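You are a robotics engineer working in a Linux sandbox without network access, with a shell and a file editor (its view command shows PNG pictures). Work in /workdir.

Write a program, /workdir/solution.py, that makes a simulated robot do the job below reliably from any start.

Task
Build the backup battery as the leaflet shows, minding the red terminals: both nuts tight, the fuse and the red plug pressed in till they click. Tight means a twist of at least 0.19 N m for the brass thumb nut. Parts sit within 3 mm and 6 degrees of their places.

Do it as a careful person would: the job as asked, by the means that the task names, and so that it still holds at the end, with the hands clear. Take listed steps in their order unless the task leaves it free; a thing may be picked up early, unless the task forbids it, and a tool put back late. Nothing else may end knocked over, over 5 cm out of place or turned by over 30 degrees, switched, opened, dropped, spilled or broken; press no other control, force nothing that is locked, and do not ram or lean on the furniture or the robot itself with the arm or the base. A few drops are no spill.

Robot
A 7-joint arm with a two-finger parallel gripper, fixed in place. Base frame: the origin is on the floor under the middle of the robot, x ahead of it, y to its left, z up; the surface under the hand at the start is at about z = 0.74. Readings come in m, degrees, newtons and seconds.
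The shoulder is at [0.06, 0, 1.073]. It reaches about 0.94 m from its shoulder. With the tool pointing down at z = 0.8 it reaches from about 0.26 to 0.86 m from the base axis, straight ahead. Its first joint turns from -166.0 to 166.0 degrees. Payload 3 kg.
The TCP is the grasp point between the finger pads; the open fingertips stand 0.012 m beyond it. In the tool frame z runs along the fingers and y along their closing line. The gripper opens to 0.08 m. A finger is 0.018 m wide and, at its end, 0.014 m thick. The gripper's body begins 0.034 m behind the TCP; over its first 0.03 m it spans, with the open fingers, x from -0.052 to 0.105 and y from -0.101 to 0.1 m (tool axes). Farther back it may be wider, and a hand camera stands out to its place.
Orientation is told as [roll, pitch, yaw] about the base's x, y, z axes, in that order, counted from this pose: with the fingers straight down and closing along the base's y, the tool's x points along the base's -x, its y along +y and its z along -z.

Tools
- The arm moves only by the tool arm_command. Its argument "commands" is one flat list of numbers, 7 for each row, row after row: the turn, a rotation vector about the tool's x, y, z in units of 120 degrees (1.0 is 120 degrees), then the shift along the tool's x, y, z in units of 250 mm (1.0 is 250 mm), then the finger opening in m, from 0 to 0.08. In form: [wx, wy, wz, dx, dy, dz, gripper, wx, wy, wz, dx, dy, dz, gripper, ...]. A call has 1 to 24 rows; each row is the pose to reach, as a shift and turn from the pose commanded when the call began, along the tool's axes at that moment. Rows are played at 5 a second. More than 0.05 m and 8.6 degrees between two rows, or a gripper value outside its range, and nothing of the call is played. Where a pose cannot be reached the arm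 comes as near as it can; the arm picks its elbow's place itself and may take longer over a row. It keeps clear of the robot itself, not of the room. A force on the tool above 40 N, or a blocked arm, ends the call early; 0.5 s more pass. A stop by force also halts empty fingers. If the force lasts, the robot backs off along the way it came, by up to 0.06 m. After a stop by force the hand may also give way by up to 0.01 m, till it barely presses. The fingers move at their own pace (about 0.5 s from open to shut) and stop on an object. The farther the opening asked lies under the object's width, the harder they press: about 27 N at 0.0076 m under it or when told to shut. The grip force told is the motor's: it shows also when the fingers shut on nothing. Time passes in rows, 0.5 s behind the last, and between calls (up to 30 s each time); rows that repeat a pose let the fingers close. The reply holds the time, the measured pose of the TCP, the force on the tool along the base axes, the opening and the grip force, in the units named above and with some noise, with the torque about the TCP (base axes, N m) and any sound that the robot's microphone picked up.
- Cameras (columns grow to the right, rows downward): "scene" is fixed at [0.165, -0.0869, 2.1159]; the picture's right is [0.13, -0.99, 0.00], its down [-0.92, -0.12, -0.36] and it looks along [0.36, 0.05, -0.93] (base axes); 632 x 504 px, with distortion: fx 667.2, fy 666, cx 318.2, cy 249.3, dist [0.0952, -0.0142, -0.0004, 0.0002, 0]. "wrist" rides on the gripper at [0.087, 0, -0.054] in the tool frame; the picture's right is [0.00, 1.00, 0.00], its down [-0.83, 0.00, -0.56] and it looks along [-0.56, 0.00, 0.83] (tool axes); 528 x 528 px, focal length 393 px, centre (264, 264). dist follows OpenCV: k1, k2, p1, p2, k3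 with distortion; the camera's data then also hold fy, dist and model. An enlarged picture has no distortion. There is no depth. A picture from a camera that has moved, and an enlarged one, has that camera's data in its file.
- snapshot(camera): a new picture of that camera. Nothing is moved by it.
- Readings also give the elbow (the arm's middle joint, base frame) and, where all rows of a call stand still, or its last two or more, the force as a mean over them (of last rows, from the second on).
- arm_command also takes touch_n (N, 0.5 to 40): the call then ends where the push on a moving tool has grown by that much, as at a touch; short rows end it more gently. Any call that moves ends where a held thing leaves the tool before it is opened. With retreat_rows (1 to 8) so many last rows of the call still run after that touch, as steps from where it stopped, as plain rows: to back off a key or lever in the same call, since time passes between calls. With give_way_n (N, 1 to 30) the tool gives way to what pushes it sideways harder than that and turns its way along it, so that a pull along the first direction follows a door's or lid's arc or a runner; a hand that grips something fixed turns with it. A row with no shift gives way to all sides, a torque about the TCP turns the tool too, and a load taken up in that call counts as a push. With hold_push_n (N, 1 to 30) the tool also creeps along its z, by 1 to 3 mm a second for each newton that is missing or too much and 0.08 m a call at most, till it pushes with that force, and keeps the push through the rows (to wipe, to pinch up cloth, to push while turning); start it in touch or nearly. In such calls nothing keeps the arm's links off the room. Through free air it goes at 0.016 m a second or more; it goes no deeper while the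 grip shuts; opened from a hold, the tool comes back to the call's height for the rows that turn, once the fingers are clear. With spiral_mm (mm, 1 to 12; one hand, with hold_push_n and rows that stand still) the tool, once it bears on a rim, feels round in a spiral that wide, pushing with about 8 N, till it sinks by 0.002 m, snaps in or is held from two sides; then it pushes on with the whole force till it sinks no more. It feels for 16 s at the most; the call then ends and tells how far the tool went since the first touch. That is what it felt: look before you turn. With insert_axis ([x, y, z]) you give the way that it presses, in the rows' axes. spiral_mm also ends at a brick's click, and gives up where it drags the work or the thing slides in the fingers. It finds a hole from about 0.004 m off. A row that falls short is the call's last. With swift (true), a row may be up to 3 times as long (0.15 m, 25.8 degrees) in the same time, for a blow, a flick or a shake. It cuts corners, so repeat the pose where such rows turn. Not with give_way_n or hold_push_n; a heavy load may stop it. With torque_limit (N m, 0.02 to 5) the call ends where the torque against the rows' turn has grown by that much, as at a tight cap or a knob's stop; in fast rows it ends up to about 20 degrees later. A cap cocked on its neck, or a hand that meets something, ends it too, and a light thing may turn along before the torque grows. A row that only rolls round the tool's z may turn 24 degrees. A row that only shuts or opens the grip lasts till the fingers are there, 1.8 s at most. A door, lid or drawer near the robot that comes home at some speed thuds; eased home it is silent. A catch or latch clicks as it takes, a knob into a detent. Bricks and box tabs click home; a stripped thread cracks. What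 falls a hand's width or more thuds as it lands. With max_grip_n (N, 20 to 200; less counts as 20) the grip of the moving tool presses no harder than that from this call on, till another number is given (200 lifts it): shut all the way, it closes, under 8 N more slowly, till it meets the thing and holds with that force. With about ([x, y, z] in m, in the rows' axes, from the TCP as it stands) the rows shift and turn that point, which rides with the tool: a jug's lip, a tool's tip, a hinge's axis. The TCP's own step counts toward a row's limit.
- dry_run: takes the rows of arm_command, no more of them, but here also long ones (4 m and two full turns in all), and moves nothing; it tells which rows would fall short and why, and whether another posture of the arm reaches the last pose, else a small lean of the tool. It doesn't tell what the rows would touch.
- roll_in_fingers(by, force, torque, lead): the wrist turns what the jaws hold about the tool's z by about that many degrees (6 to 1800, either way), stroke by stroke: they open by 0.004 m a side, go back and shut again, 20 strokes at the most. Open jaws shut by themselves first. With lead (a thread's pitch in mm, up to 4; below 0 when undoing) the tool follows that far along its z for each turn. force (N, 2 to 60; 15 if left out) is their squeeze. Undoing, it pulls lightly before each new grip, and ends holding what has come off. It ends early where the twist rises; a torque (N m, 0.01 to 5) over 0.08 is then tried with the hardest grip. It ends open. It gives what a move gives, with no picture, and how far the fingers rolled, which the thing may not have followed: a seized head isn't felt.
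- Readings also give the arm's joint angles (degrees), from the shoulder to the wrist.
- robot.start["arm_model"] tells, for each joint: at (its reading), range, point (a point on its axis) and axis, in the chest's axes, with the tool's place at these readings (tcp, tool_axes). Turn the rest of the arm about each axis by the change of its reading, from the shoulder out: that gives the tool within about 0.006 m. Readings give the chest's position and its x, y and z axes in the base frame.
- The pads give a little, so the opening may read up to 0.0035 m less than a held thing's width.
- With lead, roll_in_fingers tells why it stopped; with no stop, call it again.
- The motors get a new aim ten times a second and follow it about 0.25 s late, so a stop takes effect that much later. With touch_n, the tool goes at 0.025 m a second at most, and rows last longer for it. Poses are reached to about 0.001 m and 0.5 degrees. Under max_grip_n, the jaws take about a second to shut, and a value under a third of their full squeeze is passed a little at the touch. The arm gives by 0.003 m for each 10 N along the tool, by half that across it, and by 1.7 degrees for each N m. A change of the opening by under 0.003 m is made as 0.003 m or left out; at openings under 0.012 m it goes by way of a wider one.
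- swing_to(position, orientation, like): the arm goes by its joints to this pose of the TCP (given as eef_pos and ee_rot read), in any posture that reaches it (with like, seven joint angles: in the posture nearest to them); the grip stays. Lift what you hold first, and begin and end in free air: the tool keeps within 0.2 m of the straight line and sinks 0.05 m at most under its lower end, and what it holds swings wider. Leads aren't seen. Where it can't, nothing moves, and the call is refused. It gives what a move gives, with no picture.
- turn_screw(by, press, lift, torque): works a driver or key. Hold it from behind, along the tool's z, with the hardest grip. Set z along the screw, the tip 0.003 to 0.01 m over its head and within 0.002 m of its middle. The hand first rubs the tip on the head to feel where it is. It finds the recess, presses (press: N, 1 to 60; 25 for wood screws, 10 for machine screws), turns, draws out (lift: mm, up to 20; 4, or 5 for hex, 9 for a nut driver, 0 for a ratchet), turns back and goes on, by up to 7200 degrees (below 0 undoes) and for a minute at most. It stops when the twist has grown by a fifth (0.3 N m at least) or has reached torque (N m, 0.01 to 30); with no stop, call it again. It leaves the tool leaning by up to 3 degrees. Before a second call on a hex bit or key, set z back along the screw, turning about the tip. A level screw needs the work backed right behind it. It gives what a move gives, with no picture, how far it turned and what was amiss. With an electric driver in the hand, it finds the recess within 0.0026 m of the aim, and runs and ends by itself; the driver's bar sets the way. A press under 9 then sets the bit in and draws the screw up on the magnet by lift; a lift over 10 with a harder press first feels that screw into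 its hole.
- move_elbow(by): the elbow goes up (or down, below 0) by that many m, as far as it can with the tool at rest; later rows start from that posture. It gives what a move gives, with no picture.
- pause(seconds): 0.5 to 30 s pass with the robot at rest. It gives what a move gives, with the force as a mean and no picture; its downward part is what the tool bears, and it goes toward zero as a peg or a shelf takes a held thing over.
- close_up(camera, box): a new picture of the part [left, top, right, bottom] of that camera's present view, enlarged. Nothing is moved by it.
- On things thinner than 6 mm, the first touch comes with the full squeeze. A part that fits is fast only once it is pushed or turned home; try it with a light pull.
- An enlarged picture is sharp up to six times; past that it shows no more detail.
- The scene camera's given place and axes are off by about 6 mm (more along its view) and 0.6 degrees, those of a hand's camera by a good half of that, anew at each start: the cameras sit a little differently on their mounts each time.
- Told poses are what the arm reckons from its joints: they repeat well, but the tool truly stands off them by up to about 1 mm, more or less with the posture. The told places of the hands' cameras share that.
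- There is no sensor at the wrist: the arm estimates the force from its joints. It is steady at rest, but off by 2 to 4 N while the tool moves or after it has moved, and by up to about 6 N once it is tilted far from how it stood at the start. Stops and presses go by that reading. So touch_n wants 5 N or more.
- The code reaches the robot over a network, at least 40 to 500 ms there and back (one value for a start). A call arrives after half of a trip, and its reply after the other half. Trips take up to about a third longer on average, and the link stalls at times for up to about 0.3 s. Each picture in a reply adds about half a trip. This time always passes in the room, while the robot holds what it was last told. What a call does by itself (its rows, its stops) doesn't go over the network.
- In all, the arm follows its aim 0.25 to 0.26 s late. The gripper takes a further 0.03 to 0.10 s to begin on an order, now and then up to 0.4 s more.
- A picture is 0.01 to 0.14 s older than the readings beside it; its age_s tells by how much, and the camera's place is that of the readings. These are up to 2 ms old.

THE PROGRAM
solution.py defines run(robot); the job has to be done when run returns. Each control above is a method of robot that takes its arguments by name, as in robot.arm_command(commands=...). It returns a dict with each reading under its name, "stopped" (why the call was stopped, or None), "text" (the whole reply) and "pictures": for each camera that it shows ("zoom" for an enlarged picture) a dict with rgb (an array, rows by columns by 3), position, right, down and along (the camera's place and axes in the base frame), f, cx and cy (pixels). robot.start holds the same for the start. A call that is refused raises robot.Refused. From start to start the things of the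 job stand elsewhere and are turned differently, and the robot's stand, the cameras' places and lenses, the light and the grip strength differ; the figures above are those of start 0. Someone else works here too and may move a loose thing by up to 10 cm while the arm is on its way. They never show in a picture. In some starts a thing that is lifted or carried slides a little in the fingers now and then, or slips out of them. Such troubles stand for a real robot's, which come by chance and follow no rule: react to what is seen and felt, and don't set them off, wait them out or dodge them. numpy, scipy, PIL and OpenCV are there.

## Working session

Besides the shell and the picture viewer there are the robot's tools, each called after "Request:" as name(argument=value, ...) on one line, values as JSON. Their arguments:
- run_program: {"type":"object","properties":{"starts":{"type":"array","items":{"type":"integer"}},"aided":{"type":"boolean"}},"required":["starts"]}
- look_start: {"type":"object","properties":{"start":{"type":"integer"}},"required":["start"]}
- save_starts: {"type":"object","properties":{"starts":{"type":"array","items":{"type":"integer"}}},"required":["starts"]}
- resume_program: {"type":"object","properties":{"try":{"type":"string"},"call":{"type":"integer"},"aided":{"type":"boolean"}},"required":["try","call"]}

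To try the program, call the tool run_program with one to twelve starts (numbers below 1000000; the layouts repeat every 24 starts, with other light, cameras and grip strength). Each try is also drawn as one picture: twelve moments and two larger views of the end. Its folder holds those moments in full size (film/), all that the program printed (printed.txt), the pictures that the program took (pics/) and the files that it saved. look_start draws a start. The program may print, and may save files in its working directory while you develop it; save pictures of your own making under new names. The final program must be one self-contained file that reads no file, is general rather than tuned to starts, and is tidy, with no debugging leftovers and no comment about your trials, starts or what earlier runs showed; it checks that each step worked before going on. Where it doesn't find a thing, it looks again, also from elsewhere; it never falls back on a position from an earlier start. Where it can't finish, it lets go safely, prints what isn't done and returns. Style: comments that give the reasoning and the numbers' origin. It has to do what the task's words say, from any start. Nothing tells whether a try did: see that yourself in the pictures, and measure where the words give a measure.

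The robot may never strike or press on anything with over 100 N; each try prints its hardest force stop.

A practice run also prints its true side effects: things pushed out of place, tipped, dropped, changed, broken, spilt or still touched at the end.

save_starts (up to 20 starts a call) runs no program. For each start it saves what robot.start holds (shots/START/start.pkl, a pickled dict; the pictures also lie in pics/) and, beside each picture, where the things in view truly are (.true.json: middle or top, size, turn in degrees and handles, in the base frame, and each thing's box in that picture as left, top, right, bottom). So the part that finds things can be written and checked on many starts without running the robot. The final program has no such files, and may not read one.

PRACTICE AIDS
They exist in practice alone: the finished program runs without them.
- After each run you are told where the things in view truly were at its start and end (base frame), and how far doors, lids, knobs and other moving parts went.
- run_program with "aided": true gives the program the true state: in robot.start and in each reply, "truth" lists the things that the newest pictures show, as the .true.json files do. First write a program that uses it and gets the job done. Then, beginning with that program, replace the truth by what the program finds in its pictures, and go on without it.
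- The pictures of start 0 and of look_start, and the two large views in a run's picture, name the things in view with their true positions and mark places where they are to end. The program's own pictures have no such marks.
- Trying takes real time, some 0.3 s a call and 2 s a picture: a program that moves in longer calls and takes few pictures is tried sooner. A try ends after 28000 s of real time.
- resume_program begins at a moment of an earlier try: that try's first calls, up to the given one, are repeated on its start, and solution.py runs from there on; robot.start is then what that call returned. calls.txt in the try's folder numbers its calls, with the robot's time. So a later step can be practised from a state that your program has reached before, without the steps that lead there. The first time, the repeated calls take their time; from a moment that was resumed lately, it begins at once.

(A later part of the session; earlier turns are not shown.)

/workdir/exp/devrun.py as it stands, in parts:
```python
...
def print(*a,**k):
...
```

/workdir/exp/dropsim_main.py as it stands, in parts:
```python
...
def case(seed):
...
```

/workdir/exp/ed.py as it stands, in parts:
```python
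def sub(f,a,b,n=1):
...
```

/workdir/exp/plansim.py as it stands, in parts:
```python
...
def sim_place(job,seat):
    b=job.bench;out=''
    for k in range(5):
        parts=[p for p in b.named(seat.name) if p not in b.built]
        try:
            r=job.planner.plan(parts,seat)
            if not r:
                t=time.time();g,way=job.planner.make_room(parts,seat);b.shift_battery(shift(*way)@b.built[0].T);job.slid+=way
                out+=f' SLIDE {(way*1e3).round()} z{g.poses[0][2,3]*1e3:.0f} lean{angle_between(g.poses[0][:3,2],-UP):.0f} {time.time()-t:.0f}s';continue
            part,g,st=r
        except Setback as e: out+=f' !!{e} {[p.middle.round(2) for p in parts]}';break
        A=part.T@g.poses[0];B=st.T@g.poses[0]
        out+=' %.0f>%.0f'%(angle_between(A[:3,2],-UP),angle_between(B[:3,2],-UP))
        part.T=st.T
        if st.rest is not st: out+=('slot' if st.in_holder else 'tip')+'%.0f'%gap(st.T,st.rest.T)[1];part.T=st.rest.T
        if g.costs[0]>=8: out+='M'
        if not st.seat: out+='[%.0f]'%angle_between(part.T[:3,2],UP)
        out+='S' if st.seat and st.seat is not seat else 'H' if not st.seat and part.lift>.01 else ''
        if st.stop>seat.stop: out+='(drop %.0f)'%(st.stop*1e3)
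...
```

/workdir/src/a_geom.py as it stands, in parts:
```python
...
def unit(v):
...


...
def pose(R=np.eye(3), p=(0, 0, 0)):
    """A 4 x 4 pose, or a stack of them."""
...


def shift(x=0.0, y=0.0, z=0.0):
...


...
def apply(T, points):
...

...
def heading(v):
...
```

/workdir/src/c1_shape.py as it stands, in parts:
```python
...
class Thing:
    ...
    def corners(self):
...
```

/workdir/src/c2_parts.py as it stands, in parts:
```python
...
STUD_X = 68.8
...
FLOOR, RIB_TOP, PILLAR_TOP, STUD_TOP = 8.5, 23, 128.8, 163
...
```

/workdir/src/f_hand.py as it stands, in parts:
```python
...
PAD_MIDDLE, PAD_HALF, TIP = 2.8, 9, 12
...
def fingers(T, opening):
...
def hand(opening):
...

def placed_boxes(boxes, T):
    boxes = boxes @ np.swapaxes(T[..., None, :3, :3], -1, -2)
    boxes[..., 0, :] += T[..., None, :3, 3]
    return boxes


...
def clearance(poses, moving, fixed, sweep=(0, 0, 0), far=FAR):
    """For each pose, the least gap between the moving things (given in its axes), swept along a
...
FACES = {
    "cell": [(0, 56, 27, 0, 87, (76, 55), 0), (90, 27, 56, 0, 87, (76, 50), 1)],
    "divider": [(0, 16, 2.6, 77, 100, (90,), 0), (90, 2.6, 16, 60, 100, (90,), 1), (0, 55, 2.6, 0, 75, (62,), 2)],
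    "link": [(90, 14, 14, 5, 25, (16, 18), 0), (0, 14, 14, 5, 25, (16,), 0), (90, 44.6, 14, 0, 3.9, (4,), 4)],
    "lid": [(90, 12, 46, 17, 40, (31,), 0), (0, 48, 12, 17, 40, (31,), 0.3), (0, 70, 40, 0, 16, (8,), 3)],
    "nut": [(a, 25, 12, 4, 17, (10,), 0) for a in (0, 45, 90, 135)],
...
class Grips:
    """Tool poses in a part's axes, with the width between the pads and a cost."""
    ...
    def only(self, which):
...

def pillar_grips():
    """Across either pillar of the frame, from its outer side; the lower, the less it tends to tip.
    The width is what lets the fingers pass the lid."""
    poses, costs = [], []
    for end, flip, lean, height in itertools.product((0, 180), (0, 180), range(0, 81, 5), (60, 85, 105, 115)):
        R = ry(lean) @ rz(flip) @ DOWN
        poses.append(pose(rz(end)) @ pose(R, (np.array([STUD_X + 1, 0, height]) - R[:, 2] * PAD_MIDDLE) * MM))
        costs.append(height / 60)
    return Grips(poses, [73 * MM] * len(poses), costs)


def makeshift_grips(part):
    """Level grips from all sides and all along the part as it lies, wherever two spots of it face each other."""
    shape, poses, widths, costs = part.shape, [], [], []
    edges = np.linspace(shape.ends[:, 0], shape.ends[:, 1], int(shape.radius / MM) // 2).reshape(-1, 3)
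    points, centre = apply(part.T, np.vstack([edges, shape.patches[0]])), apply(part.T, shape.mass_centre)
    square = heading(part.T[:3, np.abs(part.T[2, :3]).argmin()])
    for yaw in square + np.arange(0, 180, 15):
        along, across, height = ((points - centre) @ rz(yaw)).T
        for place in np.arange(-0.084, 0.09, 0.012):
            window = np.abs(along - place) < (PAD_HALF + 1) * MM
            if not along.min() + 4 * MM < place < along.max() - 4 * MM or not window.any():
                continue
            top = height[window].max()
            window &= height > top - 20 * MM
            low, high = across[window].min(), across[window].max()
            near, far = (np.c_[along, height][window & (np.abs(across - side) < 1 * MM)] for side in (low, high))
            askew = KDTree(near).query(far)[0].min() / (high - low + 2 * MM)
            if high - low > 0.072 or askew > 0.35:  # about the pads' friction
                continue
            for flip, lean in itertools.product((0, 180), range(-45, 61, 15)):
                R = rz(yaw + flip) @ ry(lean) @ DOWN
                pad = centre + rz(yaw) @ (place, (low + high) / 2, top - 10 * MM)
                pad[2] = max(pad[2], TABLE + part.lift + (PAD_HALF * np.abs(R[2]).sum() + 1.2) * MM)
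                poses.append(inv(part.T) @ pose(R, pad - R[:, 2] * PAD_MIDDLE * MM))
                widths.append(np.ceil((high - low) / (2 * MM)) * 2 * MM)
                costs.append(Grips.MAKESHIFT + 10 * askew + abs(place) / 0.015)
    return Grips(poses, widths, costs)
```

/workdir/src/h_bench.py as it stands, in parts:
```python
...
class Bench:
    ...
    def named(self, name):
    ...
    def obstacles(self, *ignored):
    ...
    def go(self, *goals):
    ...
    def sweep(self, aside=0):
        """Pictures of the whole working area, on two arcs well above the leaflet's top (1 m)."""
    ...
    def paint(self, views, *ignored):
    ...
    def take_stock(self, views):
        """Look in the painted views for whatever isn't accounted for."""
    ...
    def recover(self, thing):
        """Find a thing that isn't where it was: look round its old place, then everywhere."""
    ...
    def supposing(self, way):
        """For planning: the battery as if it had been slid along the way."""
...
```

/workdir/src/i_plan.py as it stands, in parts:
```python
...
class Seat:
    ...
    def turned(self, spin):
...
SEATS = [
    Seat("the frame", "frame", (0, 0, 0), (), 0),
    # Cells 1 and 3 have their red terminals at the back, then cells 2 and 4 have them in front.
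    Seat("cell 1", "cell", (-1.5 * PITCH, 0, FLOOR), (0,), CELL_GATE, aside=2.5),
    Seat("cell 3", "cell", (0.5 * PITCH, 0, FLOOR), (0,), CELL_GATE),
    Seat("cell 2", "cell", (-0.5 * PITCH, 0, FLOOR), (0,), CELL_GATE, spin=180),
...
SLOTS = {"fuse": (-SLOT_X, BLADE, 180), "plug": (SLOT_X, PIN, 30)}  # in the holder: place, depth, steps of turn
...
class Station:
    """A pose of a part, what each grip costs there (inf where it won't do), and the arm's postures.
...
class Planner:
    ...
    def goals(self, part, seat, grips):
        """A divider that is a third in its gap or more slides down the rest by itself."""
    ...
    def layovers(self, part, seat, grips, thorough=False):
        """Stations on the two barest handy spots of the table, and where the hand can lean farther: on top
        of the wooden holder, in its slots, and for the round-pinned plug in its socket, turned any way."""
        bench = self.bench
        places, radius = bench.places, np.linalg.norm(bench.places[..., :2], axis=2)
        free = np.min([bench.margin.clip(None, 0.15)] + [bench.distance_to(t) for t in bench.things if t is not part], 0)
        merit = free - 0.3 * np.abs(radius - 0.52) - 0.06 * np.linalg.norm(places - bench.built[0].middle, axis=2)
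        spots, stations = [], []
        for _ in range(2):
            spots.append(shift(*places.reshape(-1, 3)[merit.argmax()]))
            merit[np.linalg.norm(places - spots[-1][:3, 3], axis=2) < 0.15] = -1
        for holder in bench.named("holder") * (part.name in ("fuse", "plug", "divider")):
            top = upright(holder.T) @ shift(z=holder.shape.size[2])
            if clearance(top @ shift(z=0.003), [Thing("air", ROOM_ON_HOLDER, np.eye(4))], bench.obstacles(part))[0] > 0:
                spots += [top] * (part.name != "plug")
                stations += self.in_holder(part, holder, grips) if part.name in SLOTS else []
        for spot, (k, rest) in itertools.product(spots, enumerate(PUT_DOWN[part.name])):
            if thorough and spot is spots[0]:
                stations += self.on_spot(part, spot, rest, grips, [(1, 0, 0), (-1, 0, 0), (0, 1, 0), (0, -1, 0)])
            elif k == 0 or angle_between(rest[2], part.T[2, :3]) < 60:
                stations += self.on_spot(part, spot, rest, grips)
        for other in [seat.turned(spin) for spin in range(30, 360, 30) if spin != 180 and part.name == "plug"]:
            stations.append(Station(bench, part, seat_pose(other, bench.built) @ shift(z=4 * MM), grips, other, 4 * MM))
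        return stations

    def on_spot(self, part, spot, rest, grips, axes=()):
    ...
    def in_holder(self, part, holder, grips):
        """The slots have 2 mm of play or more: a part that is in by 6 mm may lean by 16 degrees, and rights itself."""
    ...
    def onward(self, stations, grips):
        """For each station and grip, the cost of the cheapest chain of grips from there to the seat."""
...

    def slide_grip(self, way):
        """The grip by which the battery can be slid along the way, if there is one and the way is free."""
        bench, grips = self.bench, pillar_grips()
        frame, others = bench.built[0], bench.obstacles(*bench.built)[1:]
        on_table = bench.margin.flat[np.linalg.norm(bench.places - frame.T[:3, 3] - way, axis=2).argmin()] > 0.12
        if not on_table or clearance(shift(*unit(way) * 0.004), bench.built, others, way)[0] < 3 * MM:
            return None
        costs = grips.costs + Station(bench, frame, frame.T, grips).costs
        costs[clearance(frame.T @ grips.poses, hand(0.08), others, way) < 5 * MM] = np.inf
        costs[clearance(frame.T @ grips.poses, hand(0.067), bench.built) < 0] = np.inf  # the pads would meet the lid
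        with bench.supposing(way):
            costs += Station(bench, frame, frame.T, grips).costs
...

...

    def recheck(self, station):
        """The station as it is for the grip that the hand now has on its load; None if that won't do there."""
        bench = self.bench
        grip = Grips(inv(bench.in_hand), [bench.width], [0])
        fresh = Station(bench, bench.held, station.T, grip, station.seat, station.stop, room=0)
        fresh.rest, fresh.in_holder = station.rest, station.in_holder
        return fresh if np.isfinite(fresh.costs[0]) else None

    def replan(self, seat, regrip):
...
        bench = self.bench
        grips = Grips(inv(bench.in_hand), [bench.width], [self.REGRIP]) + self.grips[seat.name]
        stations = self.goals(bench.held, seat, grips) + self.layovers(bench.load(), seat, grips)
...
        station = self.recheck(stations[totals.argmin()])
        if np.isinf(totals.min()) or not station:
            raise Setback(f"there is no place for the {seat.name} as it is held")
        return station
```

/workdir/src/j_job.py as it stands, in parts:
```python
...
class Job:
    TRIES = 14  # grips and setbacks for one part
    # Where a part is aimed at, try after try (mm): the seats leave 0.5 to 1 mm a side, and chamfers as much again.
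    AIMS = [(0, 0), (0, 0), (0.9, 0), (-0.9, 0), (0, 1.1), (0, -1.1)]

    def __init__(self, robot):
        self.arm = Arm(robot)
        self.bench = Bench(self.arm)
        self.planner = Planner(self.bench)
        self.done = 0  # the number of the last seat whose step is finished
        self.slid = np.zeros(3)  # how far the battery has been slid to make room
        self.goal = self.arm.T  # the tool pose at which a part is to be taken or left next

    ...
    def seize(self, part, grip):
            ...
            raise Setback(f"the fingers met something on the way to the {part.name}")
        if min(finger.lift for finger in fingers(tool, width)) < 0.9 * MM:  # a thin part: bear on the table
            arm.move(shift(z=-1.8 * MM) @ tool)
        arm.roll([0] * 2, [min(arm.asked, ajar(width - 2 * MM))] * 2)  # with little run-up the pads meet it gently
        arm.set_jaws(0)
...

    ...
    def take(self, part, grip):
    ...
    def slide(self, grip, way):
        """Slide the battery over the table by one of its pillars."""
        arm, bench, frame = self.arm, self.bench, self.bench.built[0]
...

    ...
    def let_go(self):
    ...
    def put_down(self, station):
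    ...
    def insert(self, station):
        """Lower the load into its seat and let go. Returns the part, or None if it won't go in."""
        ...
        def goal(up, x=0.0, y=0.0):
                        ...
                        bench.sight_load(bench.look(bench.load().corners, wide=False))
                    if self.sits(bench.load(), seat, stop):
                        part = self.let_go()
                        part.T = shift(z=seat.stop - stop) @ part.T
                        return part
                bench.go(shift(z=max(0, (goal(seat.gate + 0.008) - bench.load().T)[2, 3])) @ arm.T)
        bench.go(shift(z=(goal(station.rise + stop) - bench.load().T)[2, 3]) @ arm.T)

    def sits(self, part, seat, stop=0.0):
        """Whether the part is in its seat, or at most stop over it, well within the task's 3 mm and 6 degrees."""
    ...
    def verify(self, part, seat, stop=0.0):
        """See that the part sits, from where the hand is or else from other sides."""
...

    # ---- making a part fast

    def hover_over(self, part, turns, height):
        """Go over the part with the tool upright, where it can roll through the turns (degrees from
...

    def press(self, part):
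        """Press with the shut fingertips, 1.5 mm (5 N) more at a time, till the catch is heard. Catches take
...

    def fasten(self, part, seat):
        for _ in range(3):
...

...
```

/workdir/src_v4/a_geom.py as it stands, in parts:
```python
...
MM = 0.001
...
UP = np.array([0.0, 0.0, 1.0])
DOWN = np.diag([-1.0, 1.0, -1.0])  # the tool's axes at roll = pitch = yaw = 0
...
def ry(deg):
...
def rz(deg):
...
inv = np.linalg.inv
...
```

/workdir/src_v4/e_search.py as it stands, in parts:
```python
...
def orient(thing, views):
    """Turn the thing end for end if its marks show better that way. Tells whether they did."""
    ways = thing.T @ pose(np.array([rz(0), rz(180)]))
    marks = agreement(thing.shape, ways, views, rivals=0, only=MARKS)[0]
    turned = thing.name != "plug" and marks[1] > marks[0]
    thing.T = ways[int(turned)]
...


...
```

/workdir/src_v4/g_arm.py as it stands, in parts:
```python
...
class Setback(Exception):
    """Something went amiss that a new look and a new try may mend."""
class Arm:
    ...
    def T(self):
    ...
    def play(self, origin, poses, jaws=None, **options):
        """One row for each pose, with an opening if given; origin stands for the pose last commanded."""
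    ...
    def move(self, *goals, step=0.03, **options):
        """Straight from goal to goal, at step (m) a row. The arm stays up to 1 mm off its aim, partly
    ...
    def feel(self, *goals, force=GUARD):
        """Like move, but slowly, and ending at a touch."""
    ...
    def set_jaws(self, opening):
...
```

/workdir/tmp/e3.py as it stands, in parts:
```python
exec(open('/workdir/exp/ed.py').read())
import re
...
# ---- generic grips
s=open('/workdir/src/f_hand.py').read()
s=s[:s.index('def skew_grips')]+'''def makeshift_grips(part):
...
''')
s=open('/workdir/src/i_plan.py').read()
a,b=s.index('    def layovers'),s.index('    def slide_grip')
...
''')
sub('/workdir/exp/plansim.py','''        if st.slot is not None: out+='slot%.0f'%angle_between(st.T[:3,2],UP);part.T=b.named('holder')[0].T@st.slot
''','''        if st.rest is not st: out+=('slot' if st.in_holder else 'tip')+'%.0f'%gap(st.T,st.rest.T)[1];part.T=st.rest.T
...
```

View /workdir/tmp/m.png

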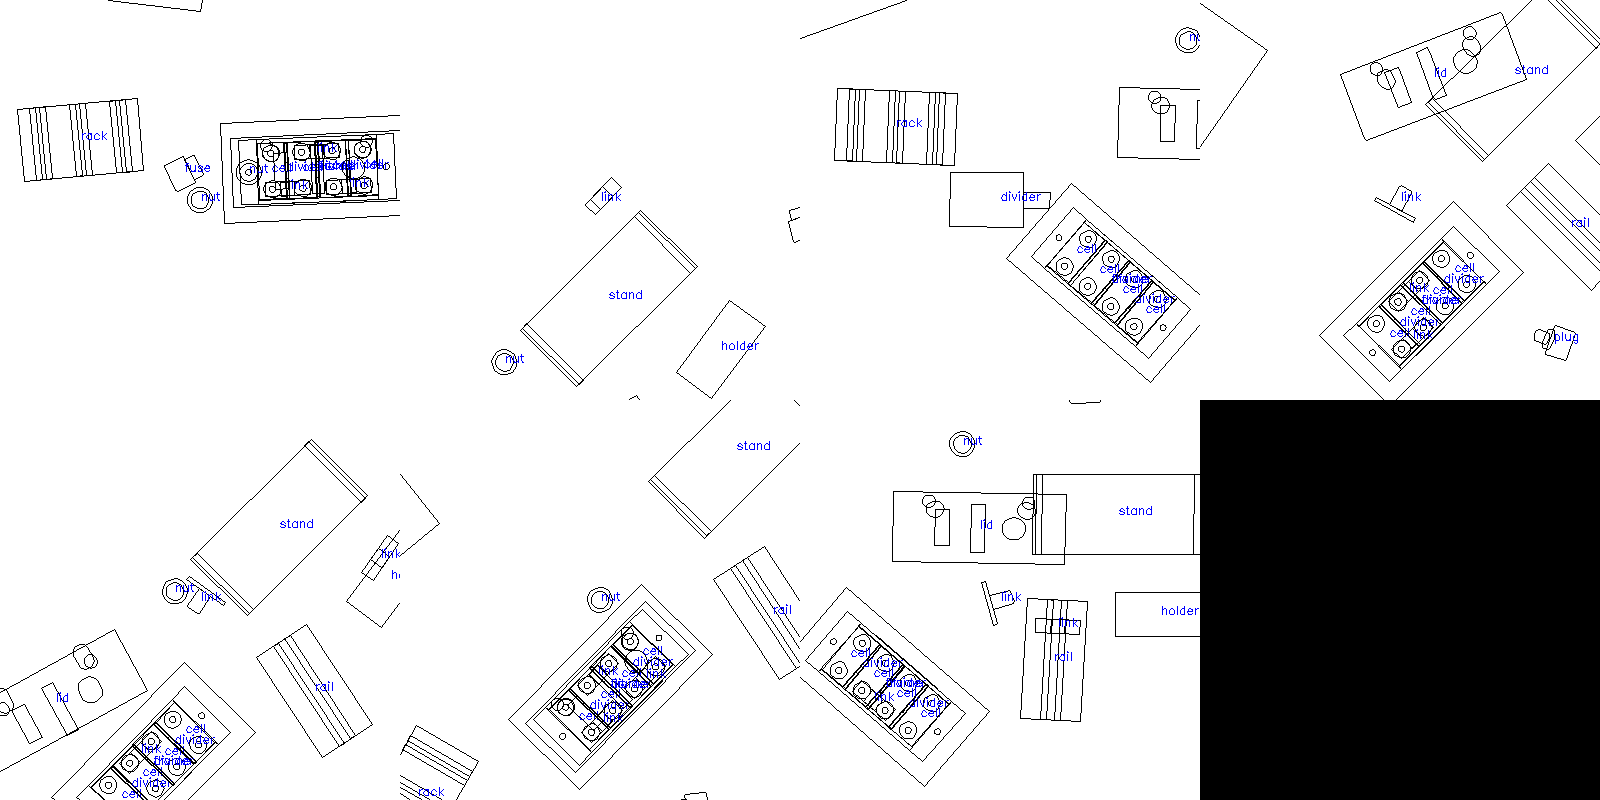

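```bash
cd /workdir; cat > tmp/e4.py <<'E'
exec(open('/workdir/exp/ed.py').read())
s=open('/workdir/src/f_hand.py').read()
a,b=s.index('def pillar_grips'),s.index('def makeshift_grips')
s=s[:a]+'''def sliding_grips(lid_on):
    """Grips to slide the battery by, in the frame's axes. The jaws close along its y, the way that it would
    tip: on the lid's handle, or else on a pillar from its outer side, the lower the better."""
    places = [(0, PILLAR_TOP + 31)] if lid_on else [(STUD_X + 1, height) for height in (60, 85, 105, 115)]
    poses, costs = [], []
    for (x, z), end, flip, lean in itertools.product(places, (0, 180), (0, 180), range(0, 81, 5)):
        R = ry(lean) @ rz(flip) @ DOWN
        poses.append(pose(rz(end)) @ pose(R, (np.array([x, 0, z]) - R[:, 2] * PAD_MIDDLE) * MM))
        costs.append(z / 60)
    return Grips(poses, [(48 if lid_on else 68) * MM] * len(poses), costs)


'''+s[b:]
open('/workdir/src/f_hand.py','w').write(s)
s=open('/workdir/src/i_plan.py').read()
a,b=s.index('    def slide_grip'),s.index('    def recheck')
s=s[:a]+'''    def workable(self, parts, seat):
        """Whether the hand has room both at the seat and at one of the parts."""
        usual = self.grips[seat.name]
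        return (any(np.isfinite(Station(self.bench, p, p.T, usual + makeshift_grips(p)).costs.min()) for p in parts)
                and any(np.isfinite(goal.costs.min()) for goal in self.goals(parts[0], seat, usual)))

    def clearing(self, parts, seat):
        """Where there is no plan: one for taking a part, or else a neighbour that is in the way, to a bare spot."""
        bench, movers = self.bench, parts
        if not self.workable(parts, seat):
            movers = []
            for thing in [thing for thing in bench.things if thing.name in FACES and thing not in bench.built + parts]:
                if min(np.linalg.norm(thing.middle - other.middle) for other in parts + bench.built) < 0.17:
                    bench.things.remove(thing)
                    movers += [thing] * self.workable(parts, seat)
                    bench.things.append(thing)
        for part in movers:
            grips = self.grips[part.name] + makeshift_grips(part)
            stations = self.layovers(part, None, grips)
            if np.linalg.norm(part.middle - apply(stations[0].T, part.shape.centre)) > 0.03:
                totals = Station(bench, part, part.T, grips).costs + grips.costs + [s.costs for s in stations]
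                s, g = np.unravel_index(totals.argmin(), totals.shape)
                if np.isfinite(totals[s, g]):
                    return part, grips.only([g]), stations[s]
        return ()

    def slide_grip(self, way):
        """The grip by which the battery can be slid along the way, if there is one and the way is free."""
        bench = self.bench
        grips = sliding_grips(any(thing.name == "lid" for thing in bench.built))
        frame, others = bench.built[0], bench.obstacles(*bench.built)[1:]
        on_table = bench.margin.flat[np.linalg.norm(bench.places - frame.T[:3, 3] - way, axis=2).argmin()] > 0.12
        others = [thing for thing in others if thing.lift < 4 * MM or thing.name not in FACES]  # not what rides on it
        if not on_table or clearance(shift(*unit(way) * 0.004), bench.built, others, way)[0] < 3 * MM:
            return None
        costs = grips.costs + Station(bench, frame, frame.T, grips).costs
        costs[clearance(frame.T @ grips.poses, hand(0.08), others, way) < 5 * MM] = np.inf
        with bench.supposing(way):
            costs += Station(bench, frame, frame.T, grips).costs
        return grips.only([costs.argmin()]) if np.isfinite(costs.min()) else None

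    def make_room(self, parts, seat):
        """The shortest slide of the battery after which one of the parts can be put in: its grip and its way."""
        toward_robot = -unit(self.bench.built[0].middle * (1, 1, 0))
        for distance, angle in itertools.product((0.035, 0.07, 0.11), sorted(range(-150, 181, 30), key=abs)):
            way = distance * rz(angle) @ toward_robot
            grip = self.slide_grip(way)
            with self.bench.supposing(way):
                if grip and self.workable(parts, seat) and self.plan(parts, seat):
                    return grip, way
        raise Setback(f"no grip on a {seat.name} will do")

'''+s[b:]
a=s.index('    def replan')
s=s[:a]+'''    def replan(self, seat, regrip):
        """The best station for the load as it is now held; with regrip, one on the table if there is any."""
        bench, load = self.bench, self.bench.load()
        grips = Grips(inv(bench.in_hand), [bench.width], [self.REGRIP]) + self.grips[load.name]
        seat = seat if seat.name == load.name else None
        for thorough in (False, True):
            stations = (self.goals(load, seat, grips) if seat else []) + self.layovers(load, seat, grips, thorough)
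            totals = self.onward(stations, grips)[:, 0] + [2 * self.DEAD_END * bool(regrip and s.seat) for s in stations]
            station = np.isfinite(totals.min()) and self.recheck(stations[totals.argmin()])
            if station:
                return station
        raise Setback(f"there is no place for the {load.name} as it is held")
'''
s=s.replace('''        for other in [seat.turned(spin) for spin in range(30, 360, 30) if spin != 180 and part.name == "plug"]:''',
'''        for other in [seat.turned(spin) for spin in range(30, 360, 30) if spin != 180 and seat is SEATS[-1]]:''')
s=s.replace('''        spots, stations = [], []
        for _ in range(2):''','''        spots, stations, slots = [], [], []
        for _ in range(2):''').replace("stations += self.in_holder(part, holder, grips) if part.name in SLOTS else []","slots = self.in_holder(part, holder, grips) if part.name in SLOTS else []")
s=s.replace('''other, 4 * MM))
        return stations
''','''other, 4 * MM))
        return stations + slots
''')
open('/workdir/src/i_plan.py','w').write(s)
sub('j','"""Slide the battery over the table by one of its pillars."""','"""Slide the battery over the table."""')
sub('j','''        if min(finger.lift for finger in fingers(tool, width)) < 0.9 * MM:  # a thin part: bear on the table
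            arm.move(shift(z=-1.8 * MM) @ tool)
''','''        if np.ptp(part.corners[:, 2]) < 5 * MM:  # for a thin part the fingers bear on the table with some 3 N
            arm.move(shift(z=part.lift - min(finger.lift for finger in fingers(tool, width)) - 1 * MM) @ tool)
''')
sub('j','''                    if self.sits(bench.load(), seat, stop):
                        part = self.let_go()
''','''                    if self.sits(bench.load(), seat, stop):
                        if seat in SEATS[-2:] and arm.T[2, 2] < -0.9:  # loose, it may tip; an upright grip can push
                            self.push_home(arm.aim, stop + 2 * MM)
                        part = self.let_go()
''')
s=open('/workdir/src/j_job.py').read()
a,b=s.index('    def place'),s.index('    # ---- making a part fast')
s=s[:a]+'''    def choose(self, seat):
        """A plan for the next grip. Empty if, for want of one, something else was done that may help."""
        bench, planner = self.bench, self.planner
        parts = [part for part in bench.named(seat.name) if part not in bench.built]
        if not parts:
            views = bench.sweep(bench.rng.uniform(-10, 10))
            bench.paint(views)
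            bench.take_stock(views)
            return ()
        # One that has fallen onto the battery would be in the way of the others.
        astray = [part for part in parts if (np.abs(apply(inv(bench.built[0].T), part.middle)[:2]) < (0.09, 0.045)).all()]
        plan = astray and planner.plan(astray, seat) or planner.plan(parts, seat)
        if plan or not self.studied:
            self.studied = not plan
            for part in parts * self.studied:  # from afar it may have been seen wrongly
                bench.recover(part)
            return plan
        self.studied = False
        plan = planner.clearing(parts, seat)
        if not plan:
            self.slide(*planner.make_room(parts, seat))
        return plan

    def place(self, seat):
        """Get a part into the seat, by way of the table where no one grip does for both ends of the way."""
        bench, planner = self.bench, self.planner
        station, regrip = None, False
        for _ in range(self.TRIES):
            try:
                if not bench.held:
                    plan = self.choose(seat)
                    if not plan:
                        continue
                    part, grip, station = plan
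                    self.take(part, grip)
                    regrip = grip.costs[0] >= Grips.MAKESHIFT
                elif regrip:
                    station = None
                if bench.load_edges < 0.3:  # there is no telling how it is held
                    station, regrip = None, True
                station = station and planner.recheck(station) or planner.replan(seat, regrip)
                if not station.seat:
                    self.put_down(station)
                    continue
                part = self.insert(station)
                regrip = True
                if not part:
                    raise Setback("it won't go in")
                if not self.verify(part, station.seat, seat.stop):
                    bench.recover(part)
                    raise Setback("it doesn't sit right")
                if station.seat is seat:
                    bench.built.append(part)
                    return part
            except Setback as setback:
                print(f"{seat.label}: {setback}")
                bench.mishaps.append(self.goal)
                station = None
        raise Setback(f"{seat.label} isn't in its place")

'''.replace('''                elif regrip:
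                    station = None
''','')+s[b:]
a,b=s.index('    def press'),s.index('    def fasten')
s=s[:a]+'''    def push_home(self, tool, travel):
        """Push down from the tool pose, 1.5 mm (5 N) more at a time, till the catch is heard. Catches take
        25 N at the most, so one that has borne 31 N in silence was home already. Returns the way gone."""
        arm, unloaded = self.arm, self.arm.state["wrist_force"][2]
        for depth in np.arange(0, 20, 1.5) * MM:
            moved = arm.play(arm.aim, [shift(z=-depth) @ tool])
            gone = (tool - arm.T)[2, 3]
            if not moved or arm.snapped or gone > travel or arm.state["wrist_force"][2] - unloaded > 31:
                break
        arm.play(arm.aim, [shift(z=1 * MM - gone) @ tool])
        return gone

    def press(self, part):
        """Press the part home with the shut fingertips."""
        arm = self.arm
        top = part.shape.corners[:, 2].max() + TIP * MM
        arm.set_jaws(0)
        tool = pose(self.hover_over(part, (0,), top), part.T[:3, 3] + top * UP)
        arm.feel(shift(z=0.012) @ tool)
        arm.feel(shift(z=0.003) @ tool)
        part.T = shift(z=-self.push_home(tool, 0.012)) @ part.T
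        self.bench.go(shift(z=0.05) @ tool)
        arm.set_jaws(0.05)

'''+s[b:]
s=s.replace('''    TRIES = 14''','''    TRIES = 20''').replace('''        self.slid = np.zeros(3)''','''        self.studied = False  # whether the parts for which there is no plan have just been looked at closely
        self.slid = np.zeros(3)''')
open('/workdir/src/j_job.py','w').write(s)
sub('e','''    """Turn the thing end for end if its marks show better that way. Tells whether they did."""
''','''    """Turn the thing end for end if its marks show better that way. Tells whether they did."""
    if thing.name == "nut" and abs(thing.T[2, 2]) < 0.9:  # round as it is, it can be gripped on the level
        thing.T = thing.T @ pose(rz(heading(thing.T[2, :2]) - 90))
''')
sub('/workdir/exp/plansim.py','''            if not r:
                t=time.time()''','''            if not r:
                r=job.planner.clearing(parts,seat)
                if r: out+=' CLEAR '+r[0].name
            if not r:
                t=time.time()''')
E
python3 tmp/e4.py; cat > tmp/d2.py <<'E'
exec(open('/workdir/exp/dropsim_main.py').read().split("if __name__")[0])
for seed in eval(sys.argv[1]):
    S,job,p,seat=case(seed);b=job.bench;t=time.time()
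    for o in [o for o in b.named(seat.name) if o not in b.built and o is not p]: b.things.remove(o)
    print(seed,S,seat.name,sim_place(job,seat),'%.0fs'%(time.time()-t),flush=True)
E
export OMP_NUM_THREADS=1; (timeout 560 python3 tmp/d2.py "0,16,61,70" > tmp/p1.txt 2>&1 & timeout 560 python3 tmp/d2.py "76,100,109" > tmp/p2.txt 2>&1; wait); cat tmp/p1.txt tmp/p2.txt
```

```text
0 24 nut  CLEAR fuse 15>15M[90]H 24>24 10s
16 28 link  !!no grip on a link will do [array([0.84, 0.43, 0.75])] 5s
61 25 divider  CLEAR divider 30>30M[90]H CLEAR divider 6>6[90]H CLEAR divider 6>6[90]H CLEAR divider 6>6[90]H CLEAR divider 6>6[90]H !!loop 109s
70 34 link  SLIDE [-26. -23.   0.] z107 lean35 18s 0>51tip51M[90] 54>36[0] 12>12 41s
76 28 link  !!no grip on a link will do [array([0.66, 0.5 , 0.75])] 8s
100 28 nut  SLIDE [-24. -26.   0.] z163 lean0 3s 6>6 5s
109 25 link  CLEAR lid 12>16[28] 0>0[90] 54>36[0] 12>12 21s
```

```bash
cd /workdir && ls && wc -l src/*.py && df -h /workdir | tail -1
```

```text
build.py
exp
mont.py
pics
res.sh
runs
shots
solution.py
src
src_v1
src_v2
src_v3
src_v4
start0
tmp
   101 src/a_geom.py
    77 src/b_kin.py
    29 src/c0_colours.py
   207 src/c1_shape.py
    69 src/c2_parts.py
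   229 src/d_view.py
   195 src/e_search.py
   161 src/f_hand.py
    84 src/g_arm.py
   410 src/h_bench.py
   281 src/i_plan.py
   441 src/j_job.py
  2284 total
/dev/vda        252G  5.8G   76G   8% /
```

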